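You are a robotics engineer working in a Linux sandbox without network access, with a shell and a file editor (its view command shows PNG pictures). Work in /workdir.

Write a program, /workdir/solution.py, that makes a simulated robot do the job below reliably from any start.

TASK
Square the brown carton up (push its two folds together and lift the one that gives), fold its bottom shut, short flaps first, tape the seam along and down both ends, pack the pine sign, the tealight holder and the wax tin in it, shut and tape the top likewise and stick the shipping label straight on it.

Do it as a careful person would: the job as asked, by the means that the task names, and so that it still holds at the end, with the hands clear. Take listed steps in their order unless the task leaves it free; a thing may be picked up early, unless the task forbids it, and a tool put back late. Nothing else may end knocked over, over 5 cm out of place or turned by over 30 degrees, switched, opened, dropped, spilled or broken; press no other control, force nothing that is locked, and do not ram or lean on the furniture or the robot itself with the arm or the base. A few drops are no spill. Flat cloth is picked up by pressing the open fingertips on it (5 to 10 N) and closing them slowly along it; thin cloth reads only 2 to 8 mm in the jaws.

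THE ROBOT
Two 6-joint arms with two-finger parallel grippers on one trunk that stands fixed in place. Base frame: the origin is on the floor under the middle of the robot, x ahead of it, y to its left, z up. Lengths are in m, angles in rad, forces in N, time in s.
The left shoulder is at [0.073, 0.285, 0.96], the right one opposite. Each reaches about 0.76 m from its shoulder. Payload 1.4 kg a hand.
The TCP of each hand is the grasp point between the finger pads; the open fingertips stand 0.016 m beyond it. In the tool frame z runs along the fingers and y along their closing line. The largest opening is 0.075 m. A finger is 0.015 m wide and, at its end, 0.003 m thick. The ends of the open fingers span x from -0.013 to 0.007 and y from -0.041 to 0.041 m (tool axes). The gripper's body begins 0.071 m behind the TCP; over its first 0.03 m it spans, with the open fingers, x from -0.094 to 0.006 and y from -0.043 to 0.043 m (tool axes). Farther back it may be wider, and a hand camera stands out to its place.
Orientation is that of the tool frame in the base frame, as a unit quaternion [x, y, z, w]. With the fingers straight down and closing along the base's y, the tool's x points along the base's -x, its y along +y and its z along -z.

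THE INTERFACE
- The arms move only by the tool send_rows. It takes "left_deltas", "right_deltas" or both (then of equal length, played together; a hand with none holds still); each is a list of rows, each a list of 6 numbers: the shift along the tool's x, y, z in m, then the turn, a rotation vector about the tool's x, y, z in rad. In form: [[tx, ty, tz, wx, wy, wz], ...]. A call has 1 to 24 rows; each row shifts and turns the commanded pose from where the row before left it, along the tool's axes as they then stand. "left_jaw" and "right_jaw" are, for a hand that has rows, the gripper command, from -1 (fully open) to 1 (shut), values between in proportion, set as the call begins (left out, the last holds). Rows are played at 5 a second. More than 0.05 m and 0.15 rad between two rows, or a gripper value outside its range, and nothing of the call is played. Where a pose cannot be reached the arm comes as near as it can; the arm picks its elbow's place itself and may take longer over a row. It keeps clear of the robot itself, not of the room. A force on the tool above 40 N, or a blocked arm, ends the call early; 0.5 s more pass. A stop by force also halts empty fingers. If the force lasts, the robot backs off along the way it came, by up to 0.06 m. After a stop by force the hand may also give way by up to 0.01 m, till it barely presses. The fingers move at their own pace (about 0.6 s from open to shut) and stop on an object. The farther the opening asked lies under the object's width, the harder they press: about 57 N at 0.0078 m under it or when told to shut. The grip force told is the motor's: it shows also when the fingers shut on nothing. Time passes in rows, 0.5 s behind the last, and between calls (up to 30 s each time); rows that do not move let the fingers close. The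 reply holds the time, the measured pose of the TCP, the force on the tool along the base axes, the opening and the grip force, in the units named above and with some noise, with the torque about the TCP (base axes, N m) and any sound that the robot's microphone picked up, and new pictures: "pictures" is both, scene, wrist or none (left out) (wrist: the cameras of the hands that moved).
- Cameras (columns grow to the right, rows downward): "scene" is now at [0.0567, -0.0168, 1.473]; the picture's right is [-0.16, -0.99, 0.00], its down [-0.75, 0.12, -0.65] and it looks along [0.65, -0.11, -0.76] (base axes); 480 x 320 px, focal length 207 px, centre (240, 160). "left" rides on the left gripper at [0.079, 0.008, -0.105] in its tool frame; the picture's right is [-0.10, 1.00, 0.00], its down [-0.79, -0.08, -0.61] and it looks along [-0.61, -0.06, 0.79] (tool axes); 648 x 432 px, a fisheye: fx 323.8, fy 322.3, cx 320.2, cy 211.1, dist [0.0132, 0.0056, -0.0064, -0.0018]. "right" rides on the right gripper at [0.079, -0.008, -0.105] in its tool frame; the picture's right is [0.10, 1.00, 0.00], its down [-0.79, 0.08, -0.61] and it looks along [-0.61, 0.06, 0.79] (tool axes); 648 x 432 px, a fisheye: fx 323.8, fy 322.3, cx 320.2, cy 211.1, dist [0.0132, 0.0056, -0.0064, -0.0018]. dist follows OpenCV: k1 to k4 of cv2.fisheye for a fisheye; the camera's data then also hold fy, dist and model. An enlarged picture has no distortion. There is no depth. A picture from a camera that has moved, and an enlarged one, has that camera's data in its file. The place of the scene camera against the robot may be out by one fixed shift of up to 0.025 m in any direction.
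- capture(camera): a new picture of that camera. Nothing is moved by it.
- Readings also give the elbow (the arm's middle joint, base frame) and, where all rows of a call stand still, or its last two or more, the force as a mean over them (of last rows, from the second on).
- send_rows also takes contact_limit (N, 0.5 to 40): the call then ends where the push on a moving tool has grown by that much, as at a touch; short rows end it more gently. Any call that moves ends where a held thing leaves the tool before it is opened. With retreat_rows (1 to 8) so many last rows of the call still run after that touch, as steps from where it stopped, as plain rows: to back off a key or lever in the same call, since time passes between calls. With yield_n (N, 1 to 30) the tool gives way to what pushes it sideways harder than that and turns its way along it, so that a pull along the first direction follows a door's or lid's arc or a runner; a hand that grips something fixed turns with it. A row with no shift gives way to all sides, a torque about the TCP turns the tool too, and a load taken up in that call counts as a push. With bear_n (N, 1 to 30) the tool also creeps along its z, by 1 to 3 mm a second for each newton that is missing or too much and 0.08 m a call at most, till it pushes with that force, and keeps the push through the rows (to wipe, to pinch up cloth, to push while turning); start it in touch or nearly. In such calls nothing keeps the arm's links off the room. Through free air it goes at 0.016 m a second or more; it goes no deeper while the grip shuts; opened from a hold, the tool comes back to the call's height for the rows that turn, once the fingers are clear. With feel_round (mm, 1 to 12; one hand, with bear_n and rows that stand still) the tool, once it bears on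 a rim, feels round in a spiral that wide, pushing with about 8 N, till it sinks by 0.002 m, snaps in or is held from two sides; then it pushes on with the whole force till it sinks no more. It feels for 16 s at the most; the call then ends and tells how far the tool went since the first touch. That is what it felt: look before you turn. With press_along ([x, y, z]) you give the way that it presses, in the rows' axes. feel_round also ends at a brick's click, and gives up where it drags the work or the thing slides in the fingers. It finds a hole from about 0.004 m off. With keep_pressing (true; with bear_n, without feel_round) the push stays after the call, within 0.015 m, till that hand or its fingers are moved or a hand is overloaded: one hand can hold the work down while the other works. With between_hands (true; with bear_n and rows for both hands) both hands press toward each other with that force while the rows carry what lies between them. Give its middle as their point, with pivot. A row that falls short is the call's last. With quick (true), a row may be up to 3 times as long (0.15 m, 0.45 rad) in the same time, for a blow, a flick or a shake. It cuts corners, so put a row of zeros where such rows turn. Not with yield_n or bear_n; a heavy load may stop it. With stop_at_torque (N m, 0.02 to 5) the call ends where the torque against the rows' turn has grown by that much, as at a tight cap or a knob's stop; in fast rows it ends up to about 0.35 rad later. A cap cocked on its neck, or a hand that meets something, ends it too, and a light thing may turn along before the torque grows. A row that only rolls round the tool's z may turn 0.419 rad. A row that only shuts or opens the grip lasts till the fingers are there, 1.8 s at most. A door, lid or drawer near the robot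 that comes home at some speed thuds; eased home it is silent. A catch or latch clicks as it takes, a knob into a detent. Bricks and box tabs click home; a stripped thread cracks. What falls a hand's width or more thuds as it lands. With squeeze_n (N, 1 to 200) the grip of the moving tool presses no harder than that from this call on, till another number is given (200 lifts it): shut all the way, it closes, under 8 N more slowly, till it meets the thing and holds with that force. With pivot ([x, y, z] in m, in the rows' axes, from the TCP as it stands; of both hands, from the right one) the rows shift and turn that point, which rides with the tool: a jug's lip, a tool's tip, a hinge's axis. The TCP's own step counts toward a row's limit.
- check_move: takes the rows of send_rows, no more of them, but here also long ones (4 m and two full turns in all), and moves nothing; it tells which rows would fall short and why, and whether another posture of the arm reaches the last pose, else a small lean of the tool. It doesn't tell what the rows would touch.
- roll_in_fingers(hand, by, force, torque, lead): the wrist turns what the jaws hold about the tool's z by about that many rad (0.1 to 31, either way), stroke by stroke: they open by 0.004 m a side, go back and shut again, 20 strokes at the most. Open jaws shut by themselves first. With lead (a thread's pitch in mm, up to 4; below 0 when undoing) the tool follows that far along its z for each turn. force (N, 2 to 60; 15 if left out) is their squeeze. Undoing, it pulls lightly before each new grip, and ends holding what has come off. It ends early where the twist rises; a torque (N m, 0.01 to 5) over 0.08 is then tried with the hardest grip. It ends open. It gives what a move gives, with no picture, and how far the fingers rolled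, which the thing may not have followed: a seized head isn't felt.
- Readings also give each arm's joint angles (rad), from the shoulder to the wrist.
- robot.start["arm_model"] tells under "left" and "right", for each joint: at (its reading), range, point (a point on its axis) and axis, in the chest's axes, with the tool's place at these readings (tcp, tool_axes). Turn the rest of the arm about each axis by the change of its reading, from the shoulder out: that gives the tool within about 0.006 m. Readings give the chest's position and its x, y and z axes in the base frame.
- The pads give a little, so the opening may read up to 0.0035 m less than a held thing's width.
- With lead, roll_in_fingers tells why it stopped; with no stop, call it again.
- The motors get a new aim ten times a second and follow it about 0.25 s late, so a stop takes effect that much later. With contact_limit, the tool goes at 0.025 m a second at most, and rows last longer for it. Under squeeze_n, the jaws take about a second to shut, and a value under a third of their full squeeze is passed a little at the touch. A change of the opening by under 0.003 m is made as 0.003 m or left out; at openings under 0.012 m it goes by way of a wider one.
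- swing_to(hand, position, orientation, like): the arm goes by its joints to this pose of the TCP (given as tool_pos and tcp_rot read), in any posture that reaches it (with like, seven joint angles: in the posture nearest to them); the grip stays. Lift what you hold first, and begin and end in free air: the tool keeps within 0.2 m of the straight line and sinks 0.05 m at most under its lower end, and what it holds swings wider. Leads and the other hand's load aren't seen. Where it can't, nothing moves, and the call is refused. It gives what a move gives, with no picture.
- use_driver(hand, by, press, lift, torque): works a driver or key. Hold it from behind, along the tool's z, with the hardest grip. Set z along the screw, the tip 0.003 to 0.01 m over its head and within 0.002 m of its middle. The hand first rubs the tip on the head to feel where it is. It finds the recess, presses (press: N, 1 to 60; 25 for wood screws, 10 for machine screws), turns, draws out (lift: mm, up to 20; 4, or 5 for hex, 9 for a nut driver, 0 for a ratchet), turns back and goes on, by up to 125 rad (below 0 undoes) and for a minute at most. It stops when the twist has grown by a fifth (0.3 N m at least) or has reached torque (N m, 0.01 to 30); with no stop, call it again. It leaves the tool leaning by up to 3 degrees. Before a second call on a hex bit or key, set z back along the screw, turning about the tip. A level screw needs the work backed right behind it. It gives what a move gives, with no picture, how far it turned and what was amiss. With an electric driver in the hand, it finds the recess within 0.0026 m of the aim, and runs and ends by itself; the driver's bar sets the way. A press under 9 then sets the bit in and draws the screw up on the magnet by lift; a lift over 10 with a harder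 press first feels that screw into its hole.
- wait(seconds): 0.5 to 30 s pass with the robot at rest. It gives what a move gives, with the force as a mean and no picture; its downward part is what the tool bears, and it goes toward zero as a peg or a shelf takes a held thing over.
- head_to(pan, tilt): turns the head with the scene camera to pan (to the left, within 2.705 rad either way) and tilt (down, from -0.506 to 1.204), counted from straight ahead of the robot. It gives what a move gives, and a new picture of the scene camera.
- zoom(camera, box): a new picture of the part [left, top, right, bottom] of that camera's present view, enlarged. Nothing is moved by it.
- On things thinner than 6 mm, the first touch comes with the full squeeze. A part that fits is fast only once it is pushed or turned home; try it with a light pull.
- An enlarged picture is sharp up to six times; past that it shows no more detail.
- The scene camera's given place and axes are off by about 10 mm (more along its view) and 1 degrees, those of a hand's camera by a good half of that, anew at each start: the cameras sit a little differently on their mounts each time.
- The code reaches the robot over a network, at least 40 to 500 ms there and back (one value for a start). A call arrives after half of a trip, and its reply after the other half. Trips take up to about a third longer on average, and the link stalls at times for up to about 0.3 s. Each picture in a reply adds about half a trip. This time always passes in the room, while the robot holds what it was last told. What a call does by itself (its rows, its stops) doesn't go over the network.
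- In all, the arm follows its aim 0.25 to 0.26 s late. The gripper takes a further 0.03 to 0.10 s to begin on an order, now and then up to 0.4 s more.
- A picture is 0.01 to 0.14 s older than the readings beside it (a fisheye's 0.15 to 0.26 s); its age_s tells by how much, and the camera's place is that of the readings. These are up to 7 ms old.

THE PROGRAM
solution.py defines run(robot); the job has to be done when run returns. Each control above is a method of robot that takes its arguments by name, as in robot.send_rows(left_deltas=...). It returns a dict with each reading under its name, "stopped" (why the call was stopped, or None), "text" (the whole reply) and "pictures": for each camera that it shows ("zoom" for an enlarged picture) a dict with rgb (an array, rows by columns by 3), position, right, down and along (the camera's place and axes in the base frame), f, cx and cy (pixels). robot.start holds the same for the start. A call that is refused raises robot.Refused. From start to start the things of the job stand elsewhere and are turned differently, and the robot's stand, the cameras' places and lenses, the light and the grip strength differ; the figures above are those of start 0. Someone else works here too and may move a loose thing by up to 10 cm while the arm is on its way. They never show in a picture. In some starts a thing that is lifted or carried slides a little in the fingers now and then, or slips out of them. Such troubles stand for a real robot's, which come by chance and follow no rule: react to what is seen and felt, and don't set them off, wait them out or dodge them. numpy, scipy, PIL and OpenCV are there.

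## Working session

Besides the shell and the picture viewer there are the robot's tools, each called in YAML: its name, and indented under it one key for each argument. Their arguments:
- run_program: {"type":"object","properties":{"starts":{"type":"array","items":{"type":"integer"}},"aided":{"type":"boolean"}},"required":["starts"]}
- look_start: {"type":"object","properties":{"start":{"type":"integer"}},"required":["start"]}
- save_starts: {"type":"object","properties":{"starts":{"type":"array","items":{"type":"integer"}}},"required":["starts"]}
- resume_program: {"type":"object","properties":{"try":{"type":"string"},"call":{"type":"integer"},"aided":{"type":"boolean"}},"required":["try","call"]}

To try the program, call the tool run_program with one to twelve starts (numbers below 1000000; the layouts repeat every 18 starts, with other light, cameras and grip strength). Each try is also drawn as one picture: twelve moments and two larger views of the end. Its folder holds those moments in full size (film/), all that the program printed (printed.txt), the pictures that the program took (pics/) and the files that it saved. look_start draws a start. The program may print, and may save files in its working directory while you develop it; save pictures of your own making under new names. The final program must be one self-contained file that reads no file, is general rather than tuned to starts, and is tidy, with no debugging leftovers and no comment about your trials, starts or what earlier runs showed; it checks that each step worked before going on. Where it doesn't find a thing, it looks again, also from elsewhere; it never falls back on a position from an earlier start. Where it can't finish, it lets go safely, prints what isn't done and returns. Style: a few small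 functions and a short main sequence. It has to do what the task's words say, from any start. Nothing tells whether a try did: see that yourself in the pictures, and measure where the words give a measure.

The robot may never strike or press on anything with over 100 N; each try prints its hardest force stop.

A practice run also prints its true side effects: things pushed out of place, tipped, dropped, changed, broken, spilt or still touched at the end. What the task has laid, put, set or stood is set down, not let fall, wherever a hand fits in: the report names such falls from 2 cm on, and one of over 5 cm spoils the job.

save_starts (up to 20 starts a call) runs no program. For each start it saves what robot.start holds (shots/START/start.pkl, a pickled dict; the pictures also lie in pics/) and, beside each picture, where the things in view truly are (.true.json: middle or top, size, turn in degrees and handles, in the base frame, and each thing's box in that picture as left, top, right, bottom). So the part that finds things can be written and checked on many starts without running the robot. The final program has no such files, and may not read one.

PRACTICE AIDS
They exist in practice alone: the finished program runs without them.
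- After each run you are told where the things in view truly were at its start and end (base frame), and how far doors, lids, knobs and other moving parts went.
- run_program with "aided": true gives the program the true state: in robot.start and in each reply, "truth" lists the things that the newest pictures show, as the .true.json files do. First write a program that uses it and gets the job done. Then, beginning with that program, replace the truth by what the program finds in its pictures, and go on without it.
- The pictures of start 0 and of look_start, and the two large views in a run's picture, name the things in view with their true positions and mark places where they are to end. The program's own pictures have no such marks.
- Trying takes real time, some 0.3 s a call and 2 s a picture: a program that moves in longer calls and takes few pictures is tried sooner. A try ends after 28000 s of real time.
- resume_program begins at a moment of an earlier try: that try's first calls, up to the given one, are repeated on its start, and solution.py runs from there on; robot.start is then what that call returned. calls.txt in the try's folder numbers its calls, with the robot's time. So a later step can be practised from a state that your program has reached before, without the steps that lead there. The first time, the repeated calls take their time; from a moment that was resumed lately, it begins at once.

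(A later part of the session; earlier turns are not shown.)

```bash
cd /workdir; cat src/f_turn.py src/g_flaps.py src/h_tape.py
```

```text
# ---------------------------------------------------------------- moving and tipping the carton


def leaning(hand, box, tilt, toward, spin=0):
    """Fingers at the hand's end of the carton: tilted from level toward ahead (0) or down (90), and spun about their length."""
    inward, lean = -SIDE[hand] * box.along, cos(toward) * box.across - sin(toward) * UP
    return frame(cos(tilt) * inward + sin(tilt) * lean, lean) @ yawed(spin)


def touching(point, normal, axes, force=0.0):
    """The leading edge of the fingertips on a surface, pressing on it."""
    return Pose(point, axes, -force * normal, np.array([np.interp(normal @ axes[:, 0], [-0.1, 0.1], [0.005, -0.011]), 0, 0.015]))


def on_end(hand, box, point, style, out=0.0, force=0.0):
    """The open jaws astride the end wall's edge: one finger's pad on that wall, across from a point in the carton's middle plane."""
    outward, pad = SIDE[hand] * box.along, np.array([-0.003, -0.0375 * sin(style[2]), 0.016])
    return Pose(point + (HALF_LENGTH + CARD + out) * outward, leaning(hand, box, *style), -force * outward, pad)


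def slide(arms, eyes, foot, yaw, near=0.015, straight=4):
    """Take the carton between the hands and slide it to a place."""
    def hand_at(hand, box, style, out=0.0, force=0.0):
        return on_end(hand, box, box.middle + (0.038 if box.turns in (LYING, LYING_TAPED) else 0.02) * UP, style, out, force)

    def hands(box, *how):
        return {hand: hand_at(hand, box, styles[hand], *how) for hand in SIDE}

    def room(hand, style):
        return min(0.012, arms.room(['carton'], 0.075, **{hand: [hand_at(hand, b, style, 0.02) for b in (box, goal)]}))

    for _ in range(4):
        box = eyes.carton()
        if norm(box.foot - foot) < near and abs(box.yaw - yaw) < straight:
            return
        goal = box._replace(foot=foot, yaw=yaw)
        styles = {hand: best(lambda *style: room(hand, style), (30, 38), (70, 85, 58), (90, -90)) for hand in SIDE}  # DEV print(styles, [round(float(room(h, styles[h])), 3) for h in SIDE])
        box = approach(arms, eyes.carton, lambda box: hands(box, 0.045), opening=0.075)
        squeeze = 3.5 if box.turns == LYING else 6
        arms.move(step=0.01, **in_step(hands(box, -0.002), hands(box, 0, squeeze)))
        way = [box._replace(foot=box.foot + k * (foot - box.foot), yaw=box.yaw + k * (yaw - box.yaw)) for k in (0.33, 0.67, 1)]
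        arms.move(step=0.015, rest=1, **in_step(*(hands(b, 0, squeeze) for b in way)))
        for hand in SIDE:
            arms.trim(hand, goal.across)
        arms.move(rest=1, **hands(goal, 0, squeeze))
        arms.move(step=0.012, **in_step(hands(goal), hands(goal, 0.05)))
        eyes.foresee(foot=foot, yaw=yaw)
    raise Trouble('the carton does not stay where it is slid to')


def on_upper_flap(box, site, style, angle, lift=0.0):
    """The left hand on the lying carton's upper flap, as the carton rises by angle on its far edge and comes to the site."""
    aside, tilt, flip = style
    k, beyond = np.interp(angle, [25, 72], [0, 1]), LONG_HINGE + (CARD if box.taped else FLAP)
    axes = yawed((1 - k) * box.yaw)
    pivot = (1 - k) * (box.foot + beyond * box.across) + k * (site - (HALF_WIDTH + CARD) * AHEAD)
    edge = pivot + axes @ turn(LEFT, angle) @ [-LONG_HINGE - FLAP - beyond, aside, 2 * HALF_WIDTH + 1.5 * CARD] + lift * UP
    inward, along, normal = (axes @ turn(LEFT, np.interp(angle, [0, 25, 72, 90], [38, 38, 90, 95]))).T
    fingers = sin(tilt) * inward - cos(tilt) * along
    return Pose(edge + 0.026 * inward, frame(fingers, flip * np.cross(normal, fingers)))


def rising_style(arms, box, site):
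    """The best way to stand the carton up from where it lies, and the room that it leaves."""
    def room(*style):
        way = [on_upper_flap(box, site, style, angle, 0.01) for angle in (0, 25, 50, 72, 90)]
        return min(0.02, arms.room(['carton'], 0.04, left=[way[0].back(0.06), *way]))

    style = best(room, (0.035, 0.055), (40, 30), (1, -1))
    return style, room(*style)


def lying_site(arms, eyes, box):
    """The nearest place where the lying carton leaves the left hand room at its open end."""
    def at(x, y, yaw):
        return box._replace(foot=on_table([x, y]), yaw=yaw)

    def merit(*place):
        black, red, leaflet = board_gaps(arms, at(*place))
        room = min(0.012, black + 0.005, red, leaflet + 0.004, rising_style(arms, at(*place), eyes.site)[1])
        return room - 0.02 * norm(at(*place).foot - box.foot) - 0.00005 * abs(place[2] - box.yaw)

    return at(*best(merit, eyes.site[0] + np.arange(-0.02, 0.07, 0.02), eyes.site[1] + np.arange(-0.12, 0.01, 0.03), (0, -10, -20)))


def stand_up(arms, eyes):
    """Hook the lying carton's upper flap, pinch it as the carton rises on its far edge, and stand it on that end."""
    def pinch(box, *how):
        return on_upper_flap(box, eyes.site, style, *how)

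    style = rising_style(arms, eyes.carton(), eyes.site)[0]  # DEV print(rising_style(arms, eyes.box, eyes.site))
    box = approach(arms, eyes.carton, lambda box: dict(left=pinch(box, 0, 0.008).back(0.06)), opening=0.065)
    arms.move(step=0.012, rest=1, left=pinch(box, 0, 0.005))
    arms.grip(left=0.024)
    arms.move(step=0.012, left=[pinch(box, angle) for angle in (8, 16, 22)])
    arms.move(rest=3, opening=0, left=pinch(box, 25))
    expect(0.0005 < arms.gap('left') < 0.008, 'the flap is not between the fingers')
    stood = Carton(eyes.site, 0, box.turns + 1)
    eyes.or_else = [box, stood]
    arms.move(step=0.015, rest=1, left=[pinch(box, *how) for how in ((35, 0.01), (47, 0.02), (60, 0.02), (72, 0.025))])
    arms.trim('left')
    arms.move(step=0.008, rest=1, left=[pinch(box, *how) for how in ((78, 0.012), (84, 0.003), (90, -0.005))])
    arms.grip(left=0.04)
    arms.move(step=0.02, left=[pinch(box, 90, lift) for lift in (0.02, 0.07)])
    eyes.foresee(**stood._asdict())


def lay_down(arms, eyes, foot):
    """Lift the taped carton by its ends, turn it onto its far side and set it down."""
    def hand_at(hand, box, style, k, lift=0.0, out=0.0, force=0.0):
        start, end = box.middle - 0.04 * box.across + 0.015 * UP, foot + 0.015 * AHEAD + (HALF_WIDTH + CARD + 0.04) * UP
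        return on_end(hand, box, start + k * (end - start) + lift * UP, np.add(style, [0, 62 * k, 0]), out, force)

    def hands(box, *how):
        return {hand: hand_at(hand, box, styles[hand], *how) for hand in SIDE}

    def room(hand, style):
        way = [hand_at(hand, box, style, *how) for how in ((0, 0, 0.04), (0, 0), (0.5, 0.05), (1, 0.03), (1, -0.005), (1, 0, 0.04))]
        return min(0.012, arms.room(['carton'], 0.075, **{hand: way}))

    box = eyes.carton()
    styles = {hand: best(lambda *style: room(hand, style), (26, 32), (35, 45, 25), (90, -90)) for hand in SIDE}  # DEV print(styles, [round(float(room(h, styles[h])), 3) for h in SIDE])
    box = approach(arms, eyes.carton, lambda box: hands(box, 0, 0, 0.045), opening=0.075)
    arms.move(step=0.01, rest=1, **hands(box, 0, 0, 0.012))
    for hand in SIDE:
        arms.trim(hand, box.across, UP)
    arms.move(step=0.006, rest=2, **in_step(hands(box, 0, 0, -0.004), hands(box, 0, 0, 0, 9)))
    eyes.or_else = [box, box._replace(foot=foot, turns=LYING_TAPED)]
    arms.move(step=0.008, **in_step(*(hands(box, k, lift, 0, 9) for k, lift in ((0.1, 0.025), (0.3, 0.05), (0.55, 0.062), (0.8, 0.06), (1, 0.045)))))
    arms.move(step=0.005, rest=1, **hands(box, 1, -0.008, 0, 6))
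    arms.move(step=0.012, **in_step(hands(box, 1), hands(box, 1, 0.005, 0.05)))
    eyes.foresee(foot=foot, turns=LYING_TAPED)


def turn_to(arms, eyes, turns):
    for _ in range(6):
        box = eyes.carton()
        if box.turns == turns:
            return
        if box.turns == LYING and abs(box.skew - 90) > 6:
            square_up(arms, eyes)
        elif box.turns == BOTTOM_UP:
            place = lying_site(arms, eyes, box._replace(turns=LYING_TAPED, yaw=0))
            slide(arms, eyes, on_table([eyes.site[0], place.foot[1]]), 0, 0.025, 7)
            lay_down(arms, eyes, place.foot)
        else:
            place = lying_site(arms, eyes, box)
            if rising_style(arms, box, eyes.site)[1] < min(0.008, rising_style(arms, place, eyes.site)[1]):
                slide(arms, eyes, place.foot, place.yaw, 0.015, 5)
            stand_up(arms, eyes)
    raise Trouble('the carton does not turn over')


def choose_site(arms, box):
    """Where the carton is to stand: in easy reach, clear of the leaflet, and with room for the right hand."""
    def merit(x, y):
        black, red, leaflet = np.min([board_gaps(arms, Carton(on_table([x, y]), yaw, UPRIGHT)) for yaw in (0, TAPING_YAW)], 0)
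        return min(black, 0.02) + 2 * min(leaflet, 0.03) + 0.1 * min(red, 0.15) - 0.2 * abs(y - 0.03) - 0.1 * abs(x - 0.38)

    nearest = max(0.32, box.corners()[:, 0].min() + 0.085)
    return on_table(best(merit, nearest + np.arange(0, 0.07, 0.01), np.arange(-0.08, 0.12, 0.01)))


# ---------------------------------------------------------------- the flaps

TAPING_YAW = -27


def on_flap(box, flap, angle, reach, out=0.0):
    """A point on a flap's outer face with the flap folded in by angle, the way to its free edge, and its normal."""
    side = 1 if flap in (NEAR, RIGHT_END) else -1
    if flap in (NEAR, FAR):
        inward, hinge = side * box.across, LONG_HINGE * UP - side * HALF_WIDTH * box.across
    else:
        inward, hinge = side * yawed(box.skew - 90) @ box.along, SHORT_HINGE * UP - side * HALF_LENGTH * box.along
    edgeward, normal = cos(angle) * UP + sin(angle) * inward, sin(angle) * UP - cos(angle) * inward
    return box.middle + hinge - CARD / 2 * inward + reach * edgeward + (0.002 + out) * normal, edgeward, normal


def ease_short_flaps(arms, eyes, foot, bends):
    """Pinch both short flaps, bring the carton to a place by them, square, and bend their stiff creases outward:
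    pushed in unbent, they would fold the carton flat again."""
    def pinch(hand, box, angle, height=0.0):
        point, edgeward, normal = on_flap(box, LEFT_END if hand == 'left' else RIGHT_END, angle, 0.047, -0.002)
        across = SIDE[hand] * np.cross(normal, edgeward)
        return Pose(point + height * edgeward, frame(sin(ahead) * across - cos(ahead) * edgeward, -across))

    def hands(box, angle=None, height=0.0):
        return {hand: pinch(hand, box, box.flaps[flap] if angle is None else angle, height) for hand, flap in (('left', LEFT_END), ('right', RIGHT_END))}

    ahead = np.interp(max(eyes.carton().foot[0], foot[0]), [0.33, 0.45], [18, 35])
    box = approach(arms, eyes.carton, lambda box: hands(box, None, 0.055), opening=0.05)
    arms.reach(**hands(box))
    arms.grip(left=0, right=0)
    expect(all(0.0005 < arms.gap(hand) < 0.008 for hand in SIDE), 'a short flap is not between the fingers')
    way = [box._replace(foot=box.foot + k * (foot - box.foot), yaw=(1 - k) * box.yaw, skew=box.skew + k * (90 - box.skew)) for k in (0.33, 0.67, 1)]
    arms.move(step=0.012, **in_step(*map(hands, way)))
    arms.move(step=0.006, rest=2, **in_step(*(hands(way[-1], angle, -0.004) for angle in np.linspace(0, bends[0], 5))))
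    arms.move(step=0.008, rest=1, **in_step(*(hands(way[-1], angle) for angle in np.linspace(*bends, 5))))
    arms.grip(left=0.03, right=0.03)
    arms.move(step=0.015, **hands(way[-1], bends[1], 0.06))
    eyes.foresee(foot=foot, yaw=0, skew=90, flaps=(*box.flaps[:2], min(bends[1], 0), min(bends[1], 0)))


def fold_short_flaps(arms, eyes):
    """Bend both short flaps right down into the carton, so that they stay down when let go.
    At first the fingers are spread, which keeps the end walls square."""
    def finger(hand, box, angle, force=0.0, out=0.0):
        point, _, normal = on_flap(box, LEFT_END if hand == 'left' else RIGHT_END, angle, np.interp(angle, [90, 150], [0.055, 0.045]), out)
        tilt = np.interp(angle, [0, 25, 45, 90, 135, 150, 180], [22, 28, 36, 50, 58, 64, 89])
        return touching(point, normal, leaning(hand, box._replace(yaw=box.yaw + box.skew - 90), tilt, 90), force)

    def hands(box, *how):
        return {hand: finger(hand, box, *how) for hand in SIDE}

    for _ in range(3):
        box = eyes.carton()
        if min(box.flaps[LEFT_END], box.flaps[RIGHT_END]) > 88:
            return
        start = min(box.flaps[LEFT_END], box.flaps[RIGHT_END], 45)
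        box = approach(arms, eyes.carton, lambda box: hands(box, start, 0, 0.025), opening=0.06)
        arms.move(step=0.008, rest=1, **in_step(hands(box, start, 0, -0.002), hands(box, start, 1.5)))
        box = box._replace(yaw=box.yaw + (box.skew - 90) / 2, skew=90)
        arms.move(step=0.005, rest=1, **hands(box, start, 2))
        for hand in SIDE:
            arms.trim(hand, box.across)
        arms.move(step=0.006, **in_step(*(hands(box, a, 4) for a in np.linspace(start + 5, 60, 5))))
        arms.move(step=0.01, opening=0, **in_step(*(hands(box, a, 3) for a in range(75, 151, 15))))
        for hand in SIDE:
            arms.move(step=0.01, rest=2, **{hand: [finger(hand, box, a, 4) for a in (165, 178)]})
            arms.move(step=0.012, **{hand: [finger(hand, box, a, 3) for a in (165, 150)]})
        arms.move(step=0.015, **in_step(*(hands(box, a) for a in (135, 120, 105, 90, 75)), hands(box, 45, 0, 0.035)))
        eyes.foresee(yaw=box.yaw, skew=90, flaps=(0, 0, 97, 97))
    raise Trouble('the short flaps do not stay down')


def on_seam(hand, box, along, across, force=0.0, height=0.0, toward=90):
    point = box.top + along * box.along + across * box.across + height * UP
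    return Pose(point, leaning(hand, box, 45, toward), -force * UP, np.array([0.003, 0, 0.016]))


def tow(arms, eyes, yaw):
    """Pinch the standing carton's far flap and slide the carton to its site by it. Gives the hand's pose by the flap's angle."""
    def pinch(box, angle, force=ZERO, lift=0.0):
        point = on_flap(box, FAR, angle, 0.058 + lift, -0.002)[0] - 0.045 * box.along
        return Pose(point, turn(box.along, -angle) @ leaning('right', box, tilt, 90), force, ZERO)

    tilt = np.interp(max(eyes.box.foot[0], eyes.site[0]), [0.37, 0.45], [42, 28])
    held = box = approach(arms, eyes.carton, lambda box: dict(right=pinch(box, box.flaps[FAR], lift=0.045)), opening=0.05)
    arms.reach(right=pinch(box, box.flaps[FAR]))
    arms.grip(right=0)
    expect(0.0005 < arms.gap('right') < 0.008, 'the far flap is not between the fingers')
    for _ in range(4):
        held = held._replace(foot=held.foot + eyes.site - box.foot, yaw=held.yaw + yaw - box.yaw)
        arms.move(step=0.012, rest=1, right=pinch(held, held.flaps[FAR], -2 * UP))
        box = eyes.carton(foot=eyes.site, yaw=yaw)
        if norm(box.foot - eyes.site) < 0.012 and abs(box.yaw - yaw) < 3:
            return functools.partial(pinch, held)
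    raise Trouble('the carton does not follow the hand')


def fold_long_flaps(arms, eyes):
    """Fold the near flap while the right hand steadies the carton by the far one, then that; the right hand keeps both shut."""
    def finger(hand, box, angle, force=0.0, out=0.0, reach=0.062, height=0.0):
        point, _, normal = on_flap(box, NEAR if hand == 'left' else FAR, angle, reach, out + 0.004 * cos(angle) ** 2)
        along, toward = (np.interp(angle, [30, 75], [0, 0.02]), 45 + angle / 4) if hand == 'left' else (-0.04, 85)
        return Pose(point + along * box.along + height * UP, leaning(hand, box, 42, toward), -force * normal, np.array([0, 0, 0.016]))

    def fold(hand, flap, stages):
        for angle, force in stages:
            steady = dict(right=pinch(25, -4 * UP - force * cos(angle) * box.across)) if hand == 'left' else {}
            arms.move(step=0.008, rest=1, **{hand: finger(hand, box, angle, force)}, **steady)
            arms.trim(hand, on_flap(box, flap, angle, 0)[1])

    pinch = tow(arms, eyes, TAPING_YAW)
    arms.travel(left=finger('left', eyes.box, 0, 0, 0.025, height=0.04), opening=0)
    arms.move(step=0.008, right=[pinch(angle, -5 * UP) for angle in (15, 30, 45)])
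    arms.move(step=0.008, rest=1, left=finger('left', eyes.box, 0, 0, 0.02), right=pinch(25, -4 * UP))
    box = eyes.carton(flaps=(eyes.box.flaps[NEAR], 25, 90, 90))
    arms.move(step=0.008, rest=1, left=finger('left', box, 0))
    arms.trim('left', UP, box.along)
    fold('left', NEAR, ((15, 5), (30, 8), (45, 7), (60, 6), (75, 5), (90, 8)))
    arms.move(step=0.01, right=[pinch(55, -2 * UP), pinch(40)])
    arms.move(rest=2, opening=0.045, right=pinch(30))
    arms.move(step=0.015, right=pinch(25, lift=0.05))
    box = eyes.carton(flaps=(90, 25, 90, 90))
    arms.move(step=0.012, opening=0, right=[finger('right', box, 25, 0, *how) for how in ((0.02, 0.105), (0.02, 0.08), (0.012,))])
    fold('right', FAR, ((45, 4), (60, 5), (75, 6), (90, 8)))
    arms.move(step=0.008, rest=1, left=on_seam('left', box, 0.025, -0.018, 10, toward=68), right=on_seam('right', box, -0.04, 0.012, 10))
    for along, force, opening in ((-0.05, 10, 0), (-0.062, 12, 0.046), (-0.075, 15, 0.046)):
        arms.trim('right', box.across, box.along)
        arms.move(step=0.006, rest=1, opening=opening, right=on_seam('right', box, along, 0.012 * (opening == 0), force))
    arms.withdraw('left', by=0.08)
    expect(min(eyes.carton(flaps=SHUT).flaps[:2]) > 80, 'the long flaps are not shut')


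# ---------------------------------------------------------------- the tape gun

CARRY_HOLD = handle_hold(1, 75, 0.215)
WORK_HOLD = handle_hold(-1, 75, 0.195)


def pick_gun(arms, eyes, hold):
    arms.arm['left'].take()
    gun = approach(arms, eyes.gun, lambda gun: dict(left=hold.pose(gun).back(0.07)), opening=0.06)
    arms.move(step=0.015, rest=1, left=hold.pose(gun))
    arms.grip(left=0)
    expect(0.012 < arms.gap('left') < 0.035, 'the handle is not between the fingers')
    arms.arm['left'].take(*hold.load(), hold.pose(gun))
    arms.things.pop('gun')
    arms.move(step=0.012, left=hold.pose(gun).moved(0.03 * UP))


def put_gun(arms, eyes, hold, gun):
    arms.set_down('left', hold.pose(gun), 0.06)
    eyes.foresee_gun(gun)


def move_gun(arms, eyes, to):
    """Lay the gun at one of its places on its board."""
    place = eyes.gun_places[to]
    for _ in range(3):
        gun = eyes.gun()
        if norm(gun.block().middle - place.block().middle) < 0.025 and gun.axes[:, 0] @ place.axes[:, 0] > cos(12):
            return
        pick_gun(arms, eyes, CARRY_HOLD)
        put_gun(arms, eyes, CARRY_HOLD, place)
        arms.park('left')
    raise Trouble('the tape gun is not in its place')


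def gun_stand(arms):
    """Where the gun waits between jobs: across the free end of its board, so that both holds reach it."""
    board, feeder = arms.things['black board'], arms.things['feeder']

    def lying(yaw, ahead, aside):
        return lying_gun([*(board.middle + board.axes @ [ahead, aside, 0])[:2], yaw])

    def room(*place):
        gun = lying(*place)
        poses = [hold.pose(gun).back(by) for hold in (CARRY_HOLD, WORK_HOLD) for by in (0, 0.08)]
        body = gun.roller + GUN_BALLS[:, :3] @ gun.axes.T
        return min(0.022, arms.room(['gun', 'black board'], 0.06, left=poses), (feeder.gap(body) - GUN_BALLS[:, 3]).min() - 0.004)

    return lying(*best(room, (-80, -90, -70, -100), (-0.085, -0.065, -0.045), (0.09, 0.065, 0.04, 0.01)))


def roller_at(box, hold, along, height, lean, push=0.0, press=0.0):
    """The gun upright in the seam's plane, its handle leaning toward the left end."""
    nose, way = -cos(lean) * UP - sin(lean) * box.along, cos(lean) * box.along - sin(lean) * UP
    gun = Gun(box.top + along * box.along + height * UP, np.column_stack([nose, -way, np.cross(way, nose)]))
    return hold.pose(gun, push * box.along - press * UP)


def sight_gun(arms, eyes, hold):
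    """Measure how the gun really sits in the hand."""
    tcp, axes = arms.reading('left')
    gun = eyes.held_gun(hold.gun(tcp, axes))
    hold = Hold(axes.T @ (gun.roller - tcp), axes.T @ gun.axes)
    arms.arm['left'].take(*hold.load(), arms.arm['left'].origin)
    return hold


def tack(arms, box, hold):
    """A short strip across the middle of the seam keeps the flaps shut while the right hand makes way."""
    arms.move(step=0.012, rest=2, left=roller_at(box, hold, 0, 0.028, 25))
    arms.trim('left')
    arms.move(step=0.005, rest=1, left=[roller_at(box, hold, 0, 0.008, 25), roller_at(box, hold, 0, ROLLER, 25, 0, 6)])
    arms.move(step=0.01, rest=1, left=roller_at(box, hold, 0.06, ROLLER, 25, 0, 6))
    arms.move(step=0.012, left=[roller_at(box, hold, s, z, 25) for s, z in ((0.06, ROLLER), (0.06, 0.08), (0.08, 0.12))])


def steady(box, across, force=0.0, height=0.0):
    """The right fingertips on the shut flaps: beside the seam with the hand leaning out of the gun's way, or on the seam."""
    along, bearing, pitch = (np.interp(across, [0, 0.055], ends) for ends in ([-0.06, -0.04], [50, 40], [46, 35]))
    axes = frame(box.axes @ [-cos(pitch) * sin(bearing), cos(pitch) * cos(bearing), -sin(pitch)], UP)
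    return Pose(box.top + along * box.along + across * box.across + height * UP, axes, -force * UP, np.array([-0.011, 0, 0.015]))


def run_strip(arms, eyes, hold):
    """One strip up the right end, along the seam and down the left end, cut off on the blade.
    Tells whether the tape was heard to unroll on both ends."""
    box, end, tail = eyes.box, HALF_LENGTH + CARD + ROLLER, 0.055

    def roll(*places, step=0.006, rest=1, trim=()):
        arms.heard.clear()
        arms.move(step=step, rest=rest, left=[roller_at(box, hold, *place) for place in places])
        arms.trim('left', box.across, *trim)
        return arms.heard.copy()

    def take_hold(push):
        roll((-end - 0.012, -tail + 0.003, 6), (-end - 0.002, -tail + 0.004, 6), trim=[UP])
        roll((-end, -tail + 0.005, 6, push), rest=2)
        if 'rip' in roll((-end, -0.022, 6, 5)):
            return True
        roll((-end - 0.012, -0.025, 6))

    roll((-end - 0.025, 0.05, 8), (-end - 0.025, -tail + 0.003, 6), step=0.025, trim=(UP, box.along))
    expect(any(take_hold(push) for push in (6, 7.5, 9)), 'the tape does not take hold')
    early = roll((-end, -0.002, 7, 5), trim=[UP])
    early |= roll((-end, 0.004, 8, 3), (-end + 0.002, ROLLER, 10, 1), trim=[UP])
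    early |= roll((-end + 0.012, ROLLER + 0.003, 14), (-end + 0.024, ROLLER + 0.002, 18), trim=[box.along])
    arms.arm['left'].bias = arms.arm['left'].bias * [1, 1, 0]
    for along, lean in ((-0.085, 20), (-0.03, 31), (0.03, 42), (0.085, 50)):
        early |= roll((along, ROLLER, lean, 0, 7), step=0.01, trim=[box.along])
    arms.move(step=0.012, right=[steady(box, 0.055), steady(box, 0.055, 0, 0.035), steady(box, 0, 0, 0.035)])
    box = eyes.carton()
    arms.reach(right=steady(box, 0, 0, 0.015))
    arms.move(step=0.008, right=[steady(box, 0), steady(box, 0, 14)])
    early |= roll((end - 0.02, ROLLER, 54, 0, 5), (end - 0.012, ROLLER, 58), trim=[box.along])
    early |= roll((end - 0.002, ROLLER / 2, 61), (end, -0.008, 63), (end, -0.02, 63), trim=[UP])
    early |= roll((end, -0.022, 63, -5), (end, -0.037, 63, -6), trim=[UP])
    late = roll((end, -tail, 63, -6), trim=[UP])
    down_the_end = 'rip' in late and arms.lag('left')[2] > -0.02
    roll((end, -tail, 28, -4), step=0.008)
    roll((0.16, -0.03, 25), (0.17, 0.06, 20), step=0.012)
    return down_the_end and 'snap' not in early


def seal(arms, eyes):
    """Fold the long flaps shut and tape them."""
    if eyes.carton().taped:
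        slide(arms, eyes, eyes.site, TAPING_YAW, 0.025, 6)
        arms.park()
    else:
        fold_long_flaps(arms, eyes)
    pick_gun(arms, eyes, WORK_HOLD)
    arms.move(left=arms.aim('left').moved(0.08 * UP))
    box = eyes.carton()
    arms.travel(left=roller_at(box, WORK_HOLD, 0.03, 0.05, 25))
    hold = sight_gun(arms, eyes, WORK_HOLD)
    if not box.taped:
        tack(arms, box, hold)
        arms.withdraw('right')
        expect(min(eyes.carton().flaps[:2]) > 68, 'the tack does not hold')
        box = eyes.carton(skew=90, flaps=SHUT, taped=True)
    expect(abs(box.yaw - TAPING_YAW) < 12, 'the carton has turned')
    arms.travel(right=steady(box, 0.055, 0, 0.03), opening=0)
    arms.move(step=0.008, rest=1, right=[steady(box, 0.055), steady(box, 0.055, 14)])
    arms.move(rest=2, left=roller_at(box, hold, -0.06, 0.05, 15))
    hold = sight_gun(arms, eyes, hold)
    whole = run_strip(arms, eyes, hold)  # DEV print('STRIP', whole); whole = True
    arms.withdraw('right')
    put_gun(arms, eyes, hold, eyes.gun_places['stand'])
    arms.park()  # DEV eyes.carton(); ends(arms, eyes)
    expect(whole, 'the strip is not whole')
```

```bash
cd /workdir; cat src/d_head.py dev/aid.py; cat dev/m1.py dev/m3.py dev/b.sh dev/o.py
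```

```text
class Eyes:
    """The head camera, and what is known of the things on the table."""

    def __init__(self, robot, arms):
        self.robot, self.arms, self.things = robot, arms, arms.things
        self.mount, self.whole, self.site, self.table_edge = np.zeros(6), None, None, None
        self.box, self.or_else, self.lying_gun, self.gun_places = Carton(on_table([0.4, 0]), 0, LYING, FLAT), [], None, {}

    def hidden(self, with_load=True):
        return np.vstack([self.arms.body(hand)[:None if with_load else BODY_BALLS] for hand in SIDE])

    def overview(self):
        self.whole = View(self.robot.head_to(pan=0, tilt=1.0)['pictures']['scene'], self.mount, None, self.hidden())
        return self.whole

    def look(self, point, size, with_load=True):
        """An enlarged picture that reaches size up and down from a point."""
        half = min(160, size * self.whole.focal / ((point - self.whole.eye) @ self.whole.axes[:, 2])) * np.array([1.5, 1])
        middle = np.clip(self.whole.project(point), half, [480, 320] - half)
        reply = self.robot.zoom(camera='scene', box=[int(v) for v in (*(middle - half), *(middle + half))])
        return View(reply['pictures']['zoom'], self.mount, self.whole, self.hidden(with_load))

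    def board(self, name, size, colour, near, swing):
        middle = self.whole.peak(colour, BOARD, 0.22, near, (0.28, 0.32))
        view, shape = self.look(middle, 0.24), slab(size, TABLE)
        x = fit(view, shape, colour, [*middle[:2], 0], 0.08, swing)
        expect(view.quality(shape(x), colour)[1] > 0.08, f'the {name} is not found')
        self.things[name] = standing(x, size, TABLE)
        return view, shape, x

    def take_stock(self):
        """Find everything anew; gives the sights that the camera can be checked by."""
        self.overview()
        sights = [self.board('black board', BLACK_BOARD, 'black', (0.5, 0.38), 30),
                  self.board('red board', RED_BOARD, 'maroon', (0.45, -0.4), 90),
                  self.find_carton(self.whole.peak('card', TABLE + 0.03, 0.25, (0.42, 0), (0.25, 0.4)))]
        middle, board = self.box.middle, self.things['black board']
        self.things['feeder'] = Block(board.middle + board.axes @ [0.083, 0.072, 0.045], board.axes, np.array([0.069, 0.06, 0.0375]))
        self.things['leaflet'] = leaflet(fit(self.whole, leaflet_shape, 'grey', [middle[0] + 0.2, middle[1], 0], 0.13, 5))
        self.table_edge = table_edge(self.whole, middle)
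        self.gun()
        return sights

    def survey(self):
        """Find the things, and how the camera sits: by the things' sizes, the robot's own plate and its fingertips."""
        self.mount[0] -= plate_offset(self.overview())
        self.mount = calibrate(self.take_stock() + [(self.whole, plate_shape, ZERO)], self.mount)
        self.whole.remount(self.mount)
        self.mount[:2] += self.fingertip_offset()[:2] * [0.5, 1]
        self.arms.park()
        self.take_stock()

    def fingertip_offset(self):
        middle, offsets = np.array([np.clip(self.box.foot[0] - 0.03, 0.33, 0.44), self.box.middle[1], TABLE + 0.1]), []

        def pose(hand, tilt, toward):
            return Pose(middle + 0.04 * SIDE[hand] * LEFT, leaning(hand, self.box._replace(yaw=0), tilt, toward, 180))

        self.arms.travel(opening=0, **{hand: pose(hand, *best(lambda *style: min(0.03, self.arms.room(**{hand: [pose(hand, *style)]})),
                                                               (25, 33, 41), (45, 60, 75))) for hand in SIDE})
        self.arms.grip(left=0, right=0)
        view = self.look(middle, 0.09)
        for hand in SIDE:
            tip = self.arms.where(hand)
            pixel = fingertip(view, tip, self.arms.reading(hand)[1][:, 2])
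            offsets += [] if pixel is None else [tip - view.at_height(pixel, tip[2])]
        return np.mean(offsets or [ZERO], 0)

    def foresee(self, **changes):
        self.box = self.box._replace(**changes)
        self.things['carton'] = self.box.block()

    def shows_carton(self, view, box):
        shown, edges, colour = view.quality(solid(box.faces()), 'card')
        return shown > 0.25 and edges > 0.13 and colour > 0.25

    def carton(self, **changes):
        """The carton, looked for where it should be after the given changes, and then around there."""
        self.foresee(**changes)
        view = self.look(self.box.block().middle, 0.19)
        box = fit_carton(view, self.box)
        if np.abs(np.subtract(box.flaps, self.box.flaps)).max() > 25:
            box = fit_carton(view, box._replace(skew=self.box.skew))
        if self.shows_carton(view, box):
            self.foresee(**box._asdict())
        else:
            self.find_carton(self.box.middle)
        self.or_else = []
        return self.box

    def find_carton(self, middle):
        """Look for the carton in a wide picture, in each of the ways that it may lie."""
        view, found = self.look(middle, 0.27), []
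        for box in (self.box, *self.or_else):
            for skew in (FLAT, 32, 54, 83) if box.turns == LYING else (90,):
                guess = box._replace(foot=on_table(middle), skew=skew)
                found.append(fit_carton(view, guess._replace(foot=2 * guess.foot - on_table(guess.middle)), 0.11, 40))
            found.append(fit_carton(view, box))
        box = max(found, key=lambda box: view.merit(solid(box.faces()), 'card'))
        expect(self.shows_carton(view, box), 'the carton is not found')
        self.box = box
        self.foresee()
        return view, lambda x: solid(box._replace(foot=on_table(x), yaw=x[2], skew=FLAT).faces()), carton_numbers(box)[:3]

    def good(self, name):
        """One of the goods, looked for around where it was, then all over the right half of the table."""
        board = self.things['red board']
        was, (colour, swing) = self.things.get(name, board), COLOUR_AND_SWING[name]
        for middle, reach in ((was.middle, 0.11), (board.middle, 0.2), (board.middle + 0.25 * LEFT, 0.2)):
            view = self.look(middle, reach + 0.05)
            x = fit(view, good_shape(name, BOARD), colour, [*middle[:2], yaw_of(was.axes[:, 0])], reach, swing)
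            foot = BOARD if board.gap(on_table(x) + 0.005 * UP) < 0 else TABLE
            x = fit(view, good_shape(name, foot), colour, x, 0.016, min(swing, 5))
            shown, edges, coloured = view.quality(good_shape(name, foot)(x), colour)  # DEV overlay(view, '%s q%.2f %.2f %.2f' % (name, shown, edges, coloured), good_shape(name, foot)(x))
            if shown > 0.3 and edges > 0.15 and coloured > 0.5:
                self.things[name] = standing(x, GOODS[name], foot)
                return self.things[name]
        raise Trouble(f'the {name} is not found')

    def label(self):
        """The label on its feeder; its x points away from the robot."""
        was, shape = self.things.get('label', self.things['feeder']), slab(LABEL, LABEL_HEIGHT)
        view = self.look(was.middle, 0.15)
        x = fit(view, shape, 'white', [*view.peak('white', LABEL_HEIGHT, 0.07, was.middle, (0.11, 0.11))[:2], yaw_of(was.axes[:, 0])], 0.024, 15)
        shown, edges, coloured = view.quality(shape(x), 'white')  # DEV overlay(view, 'label q%.2f %.2f %.2f' % (shown, edges, coloured), shape(x)); print('label', x)
        expect(shown > 0.3 and edges > 0.15 and coloured > 0.5, 'the label is not found')
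        self.things['label'] = standing(x, LABEL, LABEL_HEIGHT)
        return self.things['label']

    def held_label(self, tcp, axes):
        """The middle of the hanging label's free end, and the way that it points."""
        view, edge = self.look(tcp + 0.05 * axes[:, 2], 0.11, with_load=False), tcp - 0.004 * axes[:, 2]
        x = np.array([*edge[:2], yaw_of(axes[:, 2]), edge[2], 0, -np.degrees(np.arcsin(axes[2, 2])), 20])
        x = view.search(hanging_label, x, view.paint('white'), 0.02, 10, 0.004)[0]
        x = view.refine(hanging_label, x, [0.01, 0.01, 4, 0.003, 3, 5, 10], (8, 6, 3, 2))
        shown, edges, coloured = view.quality(hanging_label(x), 'white')  # DEV overlay(view, 'held q%.2f %.2f %.2f' % (shown, edges, coloured), hanging_label(x)); print('held label', x, self.th().get('shipping label'))
        expect(edges > 0.15 and coloured > 0.4, 'the label is not seen in the hand')
        start, run = hanging_label(x)[1][-1]
        return start + run / 2, x[2]

    def stuck_label(self, place):
        """By how much the label that lies near a place on the carton is askew."""
        view, shape = self.look(place, 0.12), slab(LABEL, place[2] - 0.002)
        x = fit(view, shape, 'white', [*place[:2], self.box.yaw + 90], 0.04, 20)  # DEV overlay(view, 'stuck q%.2f %.2f %.2f' % view.quality(shape(x), 'white'), shape(x)); print('stuck', np.round(1000 * (x[:2] - place[:2])), round(x[2] - 90 - self.box.yaw, 1), self.th().get('shipping label'))
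        expect(view.quality(shape(x), 'white')[2] > 0.5, 'the label is not on the carton')
        return x[2] - 90 - self.box.yaw

    def foresee_gun(self, gun):
        self.lying_gun, self.things['gun'] = gun, gun.block()

    def gun(self):
        """The lying gun, looked for where it should be and by its red hub."""
        def shape(x):
            return gun_shape(lying_gun(x))

        board = self.things['black board'].middle
        view = self.look(board, 0.22)
        found = [fit(view, shape, 'red', [*view.peak('red', BOARD + 0.055, 0.075, board, (0.28, 0.28))[:2], 0], 0.009, 180)]
        if self.lying_gun:
            roll = self.lying_gun.roller + self.lying_gun.axes @ ROLL
            known = np.array([*roll[:2], yaw_of(self.lying_gun.axes[:, 0])])
            found += [known, fit(view, shape, 'red', known, 0.012, 5)]
        x = max(found, key=lambda x: view.merit(shape(x), 'red'))
        expect(view.quality(shape(x), 'red')[1] > 0.14, 'the tape gun is not found')
        self.foresee_gun(lying_gun(x))
        return self.lying_gun

    def held_gun(self, guess):
        view = self.look(guess.roller + guess.axes @ [-0.1, 0.03, 0], 0.14, with_load=False)
        gun = fit_held_gun(view, guess, self.arms.where('left', ZERO))
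        expect(view.quality(gun_shape(gun), 'red')[1] > 0.1, 'the tape gun is not seen in the hand')
        return gun


# ======== development only: truth-backed eyes, logging ========
import pickle, os
np.set_printoptions(precision=3, suppress=True, linewidth=160)
def carton_fit(th):
    def model(x):
        K=Rot.from_rotvec(x[3:6]).as_matrix(); H,L,W=K.T; a=x[6]; d=-np.cos(a)*L+np.sin(a)*W; n=np.sin(a)*L+np.cos(a)*W; o=x[:3]
        side={'front':(o-0.075*d-0.00175*W,L,0.051),'back':(o+0.075*d+0.00175*W,-L,0.051),'left':(o+0.105*L+0.00175*n,d,0.047),'right':(o-0.105*L-0.00175*n,-d,0.047)}
        r=[]
        for k,(p,ax,h) in side.items():
            t=th.get('brown carton %s wall'%k)
            if t: r+=[*(p-t['centre']),*(0.1*(H+t['axis'])),0.1*(a-np.radians(180-t['now'] if k=='back' else t['now']))]
            for e,sg in (('bottom',1),('top',-1)):
                t=th.get('brown carton %s %s flap'%(k,e))
                if t: r+=[*(p-sg*h*H-t['pivot']),*(0.1*(sg*ax-t['axis']))]
        return r+[1e-5*(a-np.pi/2)]*7
    top=None
    for b in (0,1.57,-1.57,3.0):
        s=least_squares(model,[0.4,0,0.82,0,b,0,1.4])
        if top is None or s.cost<top.cost: top=s
        if top.cost<2e-5: break
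    x=top.x
    return x[:3],Rot.from_rotvec(x[3:6]).as_matrix(),np.degrees(x[6])
def true_carton(th,old):
    o,K,a=carton_fit(th); yaw=yaw_of(K[:,1])-90; H=yawed(yaw).T@K[:,0]
    pitch=np.degrees(np.arctan2(-H[2],H[0])); turns=int(round(pitch/90))%4
    foot=on_table(o+(0.075*cos(a)*K[:,1] if turns==0 else 0))
    names={1:('front bottom','back bottom','left bottom','right bottom'),3:('back top','front top','left top','right top')}.get(turns)
    flaps=tuple(th.get('brown carton %s flap'%n,{'now':old.flaps[i]})['now'] for i,n in enumerate(names)) if names else (0,0,0,0)
    box=Carton(foot,yaw,turns,a,flaps)
    return box,(wrap(pitch,90),np.degrees(np.arcsin(K[2,1])),o[2]-box.middle[2])
def true_gun(t,G0):
    c=np.array(t['centre']); d=np.array(t['handles'][0])-c
    def f(w):
        G=Rot.from_rotvec(w).as_matrix()@G0; n=G[:,0]
        return [*((G@[-0.0935,-0.017,0]-d)/0.0005),(np.degrees(np.arccos(np.clip(G[2,2],-1,1)))-t['tilt'])/0.3,*(0.02*w),wrap(yaw_of(n)-t['yaw'])/0.5]
    G=yawed(t['yaw']) if t['tilt']<3 else Rot.from_rotvec(least_squares(f,np.zeros(3)).x).as_matrix()@G0
    return Gun(c+G@[0.1415,-0.0505,0],G)
def true_block(t):
    lo,hi=t['foot_top_z']; return Block(np.array([*t['centre'][:2],(lo+hi)/2]),yawed(t['yaw']),np.array([*t['size'][:2],hi-lo])/2)
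LAST={}
def overlay(v,name,*shapes):
    im=(v.picture['rgb']*(0.65+0.35*v.open)[...,None]).astype(np.uint8)
    for s in shapes:
        for u in v.project(Sketch(s,v.eye,0.005).points): cv2.circle(im,tuple(int(k) for k in np.round(u)),0,(0,255,255),-1)
    cv2.putText(im,'%d %s'%(CALLS[0],name),(4,14),0,0.5,(255,255,0),1); cv2.imwrite('o_%04d.jpg'%CALLS[0],im[...,::-1])
def show_box(b): return '%d (%.3f %.3f) y%.0f a%.0f%s'%(b.turns,*b.foot[:2],b.yaw,b.skew,np.round(b.flaps).astype(int) if b.turns%2 else '')
class DevEyes(Eyes):
    said=None
    def look(s,*a,**k):
        s.view=v=Eyes.look(s,*a,**k); import sys; pic=dict(v.picture); pic['rgb']=cv2.imencode('.png',pic['rgb'])[1]
        with open('data.pkl','ab') as f:
            pickle.dump(dict(tag=sys._getframe(1).f_code.co_name,call=CALLS[0],pic=pic,truth=LAST.get('truth'),mount=s.mount.copy(),box=s.box and tuple(s.box),hidden=s.hidden(k.get('with_load',True)),
                whole=None if s.whole.picture is getattr(s,'kept',None) else s.whole.picture,pose={h:s.arms.reading(h) for h in SIDE},things={k:tuple(t) for k,t in s.things.items()}),f)
        s.kept=s.whole.picture; return v
    def th(s): return {t['name']:t for t in LAST.get('truth') or []}
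    def shows_carton(s,view,box):
        ok=Eyes.shows_carton(s,view,box); q=view.quality(solid(box.faces()),'card'); overlay(view,show_box(box)+' q%.2f %.2f %.2f'%q,solid(box.faces())); text='BOX '+show_box(box); th=s.th()
        if sum('wall' in n or 'flap' in n for n in th)>=4:
            t,off=true_carton(th,box); e=1000*(box.foot-t.foot)[:2]
            if t.turns!=box.turns or np.abs(e).max()>6 or abs(t.yaw-box.yaw)>2.5 or abs(t.skew-box.skew)>2.5 or np.abs(np.subtract(t.flaps,box.flaps)).max()>6: text+=' TRUE '+show_box(t)
            if max(abs(off[0]),abs(off[1]))>2.5: text+=' OFF %.0f %.0f'%off[:2]
        else: text+=' ?'
        if not ok or q[1]<0.13: text+=' Q %.2f %.2f %.2f'%q
        if not ok or s.said is None or s.said.turns!=box.turns or norm(s.said.foot-box.foot)>0.004 or np.abs(carton_numbers(s.said)-carton_numbers(box)).max()>2.5 or 'TRUE' in text: log(s.arms,text)
        s.said=box; return ok
    def fingertip_offset(s):
        o=Eyes.fingertip_offset(s); overlay(s.view,'tips'); log(s.arms,'tips %s'%np.round(1000*o[:2])); return o
    def gun(s):
        try: g=Eyes.gun(s)
        except Trouble: overlay(s.view,'no gun'); raise
        overlay(s.view,'gun q%.2f %.2f %.2f'%s.view.quality(gun_shape(g),'red'),gun_shape(g)); t=s.th().get('red tape gun')
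        if t and norm(g.roller-true_gun(t,g.axes).roller)>0.007: log(s.arms,'gun err %s tilt %s'%(np.round(1000*(g.roller-true_gun(t,g.axes).roller)),t['tilt']))
        return g
    def held_gun(s,guess):
        try: g=Eyes.held_gun(s,guess)
        except Trouble: overlay(s.view,'no held gun',gun_shape(guess)); raise
        overlay(s.view,'held q%.2f %.2f %.2f'%s.view.quality(gun_shape(g),'red'),gun_shape(g)); t=s.th().get('red tape gun')
        log(s.arms,'held gun off %s %s true %s'%(np.round(1000*(g.roller-guess.roller)),np.degrees(Rot.from_matrix(g.axes@guess.axes.T).as_rotvec()).round(),np.round(1000*(true_gun(t,g.axes).roller-guess.roller)) if t else '?'))
        return g
import builtins
LOUD=[False]
def print(*a):
    with open('log.txt','a') as f: builtins.print(*a,file=f)
    if LOUD[0]: builtins.print(*a)
def say(*a):
    print(*a)
    if not LOUD[0]: builtins.print(*a)
def troubled(arms,eyes,title,trouble):
    import traceback; tb=traceback.extract_tb(trouble.__traceback__)
    say('#%d T %s: %s'%(CALLS[0],'>'.join(f.name for f in tb[1:] if f.name not in ('g','expect','move','traced_move','call')),str(trouble)[:110])); save()
    if eyes.whole is not None: overlay(eyes.look(eyes.box.middle+0.04*UP,0.27),'trouble')
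def steps(arms,eyes,last=99):
    while STEP[0]<min(last+1,len(STEPS)):
        log(arms,'STEP %d %s'%(STEP[0],STEPS[STEP[0]][0])); save()
        if not attempt(arms,eyes,*STEPS[STEP[0]]): say('FAILED step',STEP[0],'#%d'%CALLS[0]); return
        STEP[0]+=1
    save(); say('DONE to step',STEP[0]-1,'#%d'%CALLS[0])
def log(arms,text): print('%4.0f #%d %s'%(arms.reply['time'],CALLS[0],text))
CALLS=[0]
class Counted:
    def __init__(s,r): s._r=r; s.start=r.start; s.Refused=r.Refused
    def __getattr__(s,n):
        def call(**k):
            CALLS[0]+=1; r=getattr(s._r,n)(**k); LAST['truth']=r.get('truth')
            extra=[l for l in r.get('text','').split('\n') if l and not l.startswith(('time','left','right','chest','head','stops so far','stopped in','picture','zoom','truth'))]
            extra+=[l.replace('out of reach, approached as far as the arm can:','') for l in r.get('text','').split('\n') if 'out of reach' in l]
            if extra and n=='send_rows': print('     #%d'%CALLS[0],' | '.join(extra)[:150])
            return r
        return call
def traced(name):
    f=globals()[name]
    def g(arms,*a,**k):
        log(arms,'> '+name); save(); return f(arms,*a,**k)
    g.__name__=name; globals()[name]=g
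for n in 'lay_out loosen push_folds press_over slide stand_up lay_down ease_short_flaps fold_short_flaps fold_long_flaps tow pick_gun tack run_strip pick_good stow_good peel_label lay_label rub_label let_go'.split(): traced(n)
CROP=np.s_[80:293,160:480]; ONLY=None; TRACE=set(); SHOW='wrist'; FORCES=False; SPLIT=0; LOCAL=False
def fmt(v): return '('+' '.join('%d'%round(k) for k in v)+')'
_move=Arms.move
def move(s,*a,**k):
    import sys; fr=sys._getframe(1); name=fr.f_code.co_name
    n=min([len(k[h]) if isinstance(k[h],list) else 1 for h in SIDE if h in k])
    if name in TRACE and SPLIT and n>SPLIT:
        for i in range(0,n,SPLIT): traced_move(s,name,*a,**{**k,'rest':k.get('rest',0) if i+SPLIT>=n else 0,**{h:k[h][i:i+SPLIT] for h in SIDE if h in k}})
    else: traced_move(s,name,*a,**k)
def traced_move(s,name,*a,**k):
    _move(s,*a,**k)
    if name in TRACE:
        hands=[h for h in SIDE if h in k]; text=' '.join('%s%s%s'%(h[0].upper(),fmt(1000*s.lag(h)),'F'+fmt(s.reply[h+'_force']) if FORCES else '') for h in hands); th={}
        for h in ([h for h in hands if ONLY in (None,h)] if SHOW=='wrist' else ['zoom'] if SHOW=='zoom' else []):
            if h=='zoom': v=EYE[0].look(np.mean([s.aim(h).point for h in hands],0),0.16); im=v.picture['rgb'].copy()
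            else: r=s.robot.capture(camera=h); im=cv2.resize(r['pictures'][h]['rgb'][CROP],(480,320),interpolation=cv2.INTER_CUBIC); im=(255*(im/255)**0.7).astype(np.uint8)
            th.update({t['name']:t for t in LAST['truth'] or []})
            cv2.putText(im,'%d %s %s'%(CALLS[0],name,h),(4,14),0,0.5,(255,255,0),1); cv2.imwrite('o_%04d.jpg'%CALLS[0],im[...,::-1])
        if sum('wall' in n or 'flap' in n for n in th)>=2:
            t,off=true_carton(th,EYE[0].box); text+=' T '+show_box(t)+(' OFF %.0f %.0f %.3f'%off if max(abs(off[0]),abs(off[1]),500*abs(off[2]))>2.5 else '')
            if LOCAL:
                o,K,_=carton_fit(th); text+=' in '+' '.join(fmt(1000*K.T@(s.where(h)-o))+fmt(100*K.T@s.reading(h)[1][:,2]) for h in hands)
            elif t.turns==0: text+=''.join(' %s%.0f'%(''.join(w[0] for w in n.split()[2:4]),v['now']) for n,v in th.items() if 'flap' in n and abs(v['now'])>1)
        if 'red tape gun' in th and len(s.arm['left'].held):
            b=EYE[0].box; g0=MORE.get('hold',WORK_HOLD).gun(*s.reading('left')); g=true_gun(th['red tape gun'],g0.axes)
            text+=' G%s rot%s apart %.0f'%(fmt(1000*(g.roller-b.top)@b.axes),fmt(np.degrees(Rot.from_matrix(g.axes@g0.axes.T).as_rotvec())@b.axes),1000*apart(s.body('left'),s.body('right')))
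        log(s,' .%s %s'%(name[:5],text))
Arms.move=move; EYE=[]
_route=Arms.route
def route(s,hand,goal,other,ignore):
    q=_route(s,hand,goal,other,ignore); b=s.arm[hand].balls(q); g=np.minimum(s.clearance(b,ignore),apart(b,other))
    if g.min()<min(0.012,g[0]-0.004,g[-1]-0.004): print('     #%d ROUTE'%CALLS[0],hand,np.round(1000*g[::2]).astype(int))
    return q
Arms.route=route
_row=Arm.row
def row(s,aim):
    q,m=joints(s.name,[aim])
    if m[0]<-0.03 and CALLS[0]!=getattr(s,'warned',None): s.warned=CALLS[0]; print('     #%d REACH'%CALLS[0],s.name,aim.point,q[0].round(1),m.round(2))
    return _row(s,aim)
Arm.row=row

STEP=[0]
def save(name=None):
    e=EYE[0]; a=e.arms
    if e.whole is None: return
    st=dict(e={k:(tuple(v) if isinstance(v,tuple) else v) for k,v in e.__dict__.items() if k in('mount','box','site','table_edge','lying_gun')},whole=e.whole.picture,
        things={k:tuple(t) for k,t in a.things.items()},arm={h:{k:(tuple(v) if k in ('aim','origin') and v is not None else v) for k,v in a.arm[h].__dict__.items()} for h in SIDE},calls=CALLS[0],time=a.reply['time'],
        more={k:tuple(v) for k,v in e.gun_places.items()},step=STEP[0])
    pickle.dump(st,open('s_%d.pkl'%CALLS[0],'wb'))
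    if name: log(a,'saved '+name)
MORE={}
def restore(run):
    import glob; p=np.array(EYE[0].arms.reading('left')[0])
    st=min((pickle.load(open(f,'rb')) for f in glob.glob('/workdir/runs/%s_*/s_*.pkl'%run)),key=lambda st:abs(st.get('time',0)-EYE[0].arms.reply['time'])+norm(st['arm']['left']['aim'][0]-p)); e=EYE[0]; a=e.arms; e.__dict__.update(st['e']); e.box=Carton(*e.box); e.lying_gun=Gun(*e.lying_gun); e.whole=View(st['whole'],e.mount)
    a.things.update({k:Block(*t) for k,t in st['things'].items()}); CALLS[0]=st['calls']; e.gun_places={k:Gun(*v) for k,v in st['more'].items()}; STEP[0]=st.get('step',0)
    if abs(st['time']-a.reply['time'])>0.6: print('RESTORE MISMATCH',st['time'],a.reply['time'])
    for h in SIDE: a.arm[h].__dict__.update(st['arm'][h]); a.arm[h].aim=Pose(*a.arm[h].aim); a.arm[h].origin=a.arm[h].origin and Pose(*a.arm[h].origin)
def run(robot):
    import traceback
    robot=Counted(robot); arms=Arms(robot)
    EYE.append(EYES(robot,arms))
    try: main(arms,EYE[0])
    except Trouble as e: say('#%d TROUBLE %s'%(CALLS[0],e))
    except Exception: say(traceback.format_exc()[-700:])
    robot.head_to(pan=2.5,tilt=-0.4)
EYES=DevEyes

def peek(arms,hand,eye,target,name='peek'):
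    """wrist camera at eye looking at target"""
    c=np.array([0.079,0,-0.105]); v=unit(np.array([-0.61,0,0.79])); C=frame(v,np.array([0.79,0,0.61])); best_=None
    for spin in range(0,360,20):
        R=frame(target-eye,UP+0.01*AHEAD)@yawed(spin)@C.T; p=Pose(eye,R,ZERO,c); r=arms.room(opening=0,**{hand:[p]})
        if best_ is None or r>best_[0]: best_=r,p
    if best_[0]<0: print('peek no room',best_[0]); return
    arms.travel(opening=0,**{hand:best_[1]}); im=arms.robot.capture(camera=hand)['pictures'][hand]['rgb']; im=cv2.resize(im[56:376,84:564],(480,320)); im=(255*(im/255)**0.7).astype(np.uint8)
    cv2.putText(im,'%d %s %s'%(CALLS[0],name,hand),(4,14),0,0.5,(255,255,0),1); cv2.imwrite('o_%04d.jpg'%CALLS[0],im[...,::-1])
def ends(arms,eyes):
    b=eyes.box
    for h in SIDE: peek(arms,h,b.top+SIDE[h]*0.27*b.along+0.12*UP-0.05*b.across,b.top+SIDE[h]*0.105*b.along-0.03*UP)
    arms.park()
TRACE=set(); SHOW='zoom'; TRIES=2
def main(arms,eyes):
    steps(arms,eyes)
TRACE={'lay_label','rub_label'}; SHOW='zoom'; FORCES=False; SPLIT=2
def main(arms,eyes):
    restore('127'); 
    side,room=laying_side(arms,eyes.box)
    peel_label(arms,eyes); save('peeled')
    lay_label(arms,eyes,side); save('laid'); rub_label(arms,eyes,side); arms.park(); box=eyes.carton()
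    v=eyes.look(box.top,0.11); overlay(v,'end',slab(LABEL,box.top[2])([*label_place(box,side)[:2],box.yaw+90])); print(eyes.th().get('shipping label'),box.top)
    save('end')
cd /workdir; cat src/[a-c]*.py $(ls src/d_*.py 2>/dev/null) src/[e-y]*.py dev/aid.py dev/$1.py | sed 's/  # DEV /; /' > solution.py; python3 -m py_compile solution.py
import sys,glob,cv2,numpy as np,os
# o.py run-prefix|last start lo hi [cols scale]
a=sys.argv[1:]; runs=sorted(glob.glob('/workdir/runs/*_start%s'%a[0]),key=lambda r:int(os.path.basename(r).split('_')[0])); r=runs[-1]
fs=[f for f in sorted(glob.glob(r+'/o_*.jpg')) if int(a[1])<=int(f[-8:-4])<=int(a[2])]; cols=int(a[3]) if len(a)>3 else 4; sc=float(a[4]) if len(a)>4 else 0.75
ims=[cv2.resize(cv2.imread(f),None,fx=sc,fy=sc,interpolation=cv2.INTER_AREA) for f in fs]; ims+=[ims[0]*0]*(-len(ims)%cols)
cv2.imwrite('/workdir/pics/a.png',np.vstack([np.hstack(ims[i:i+cols]) for i in range(0,len(ims),cols)])); print(r,len(fs))
```

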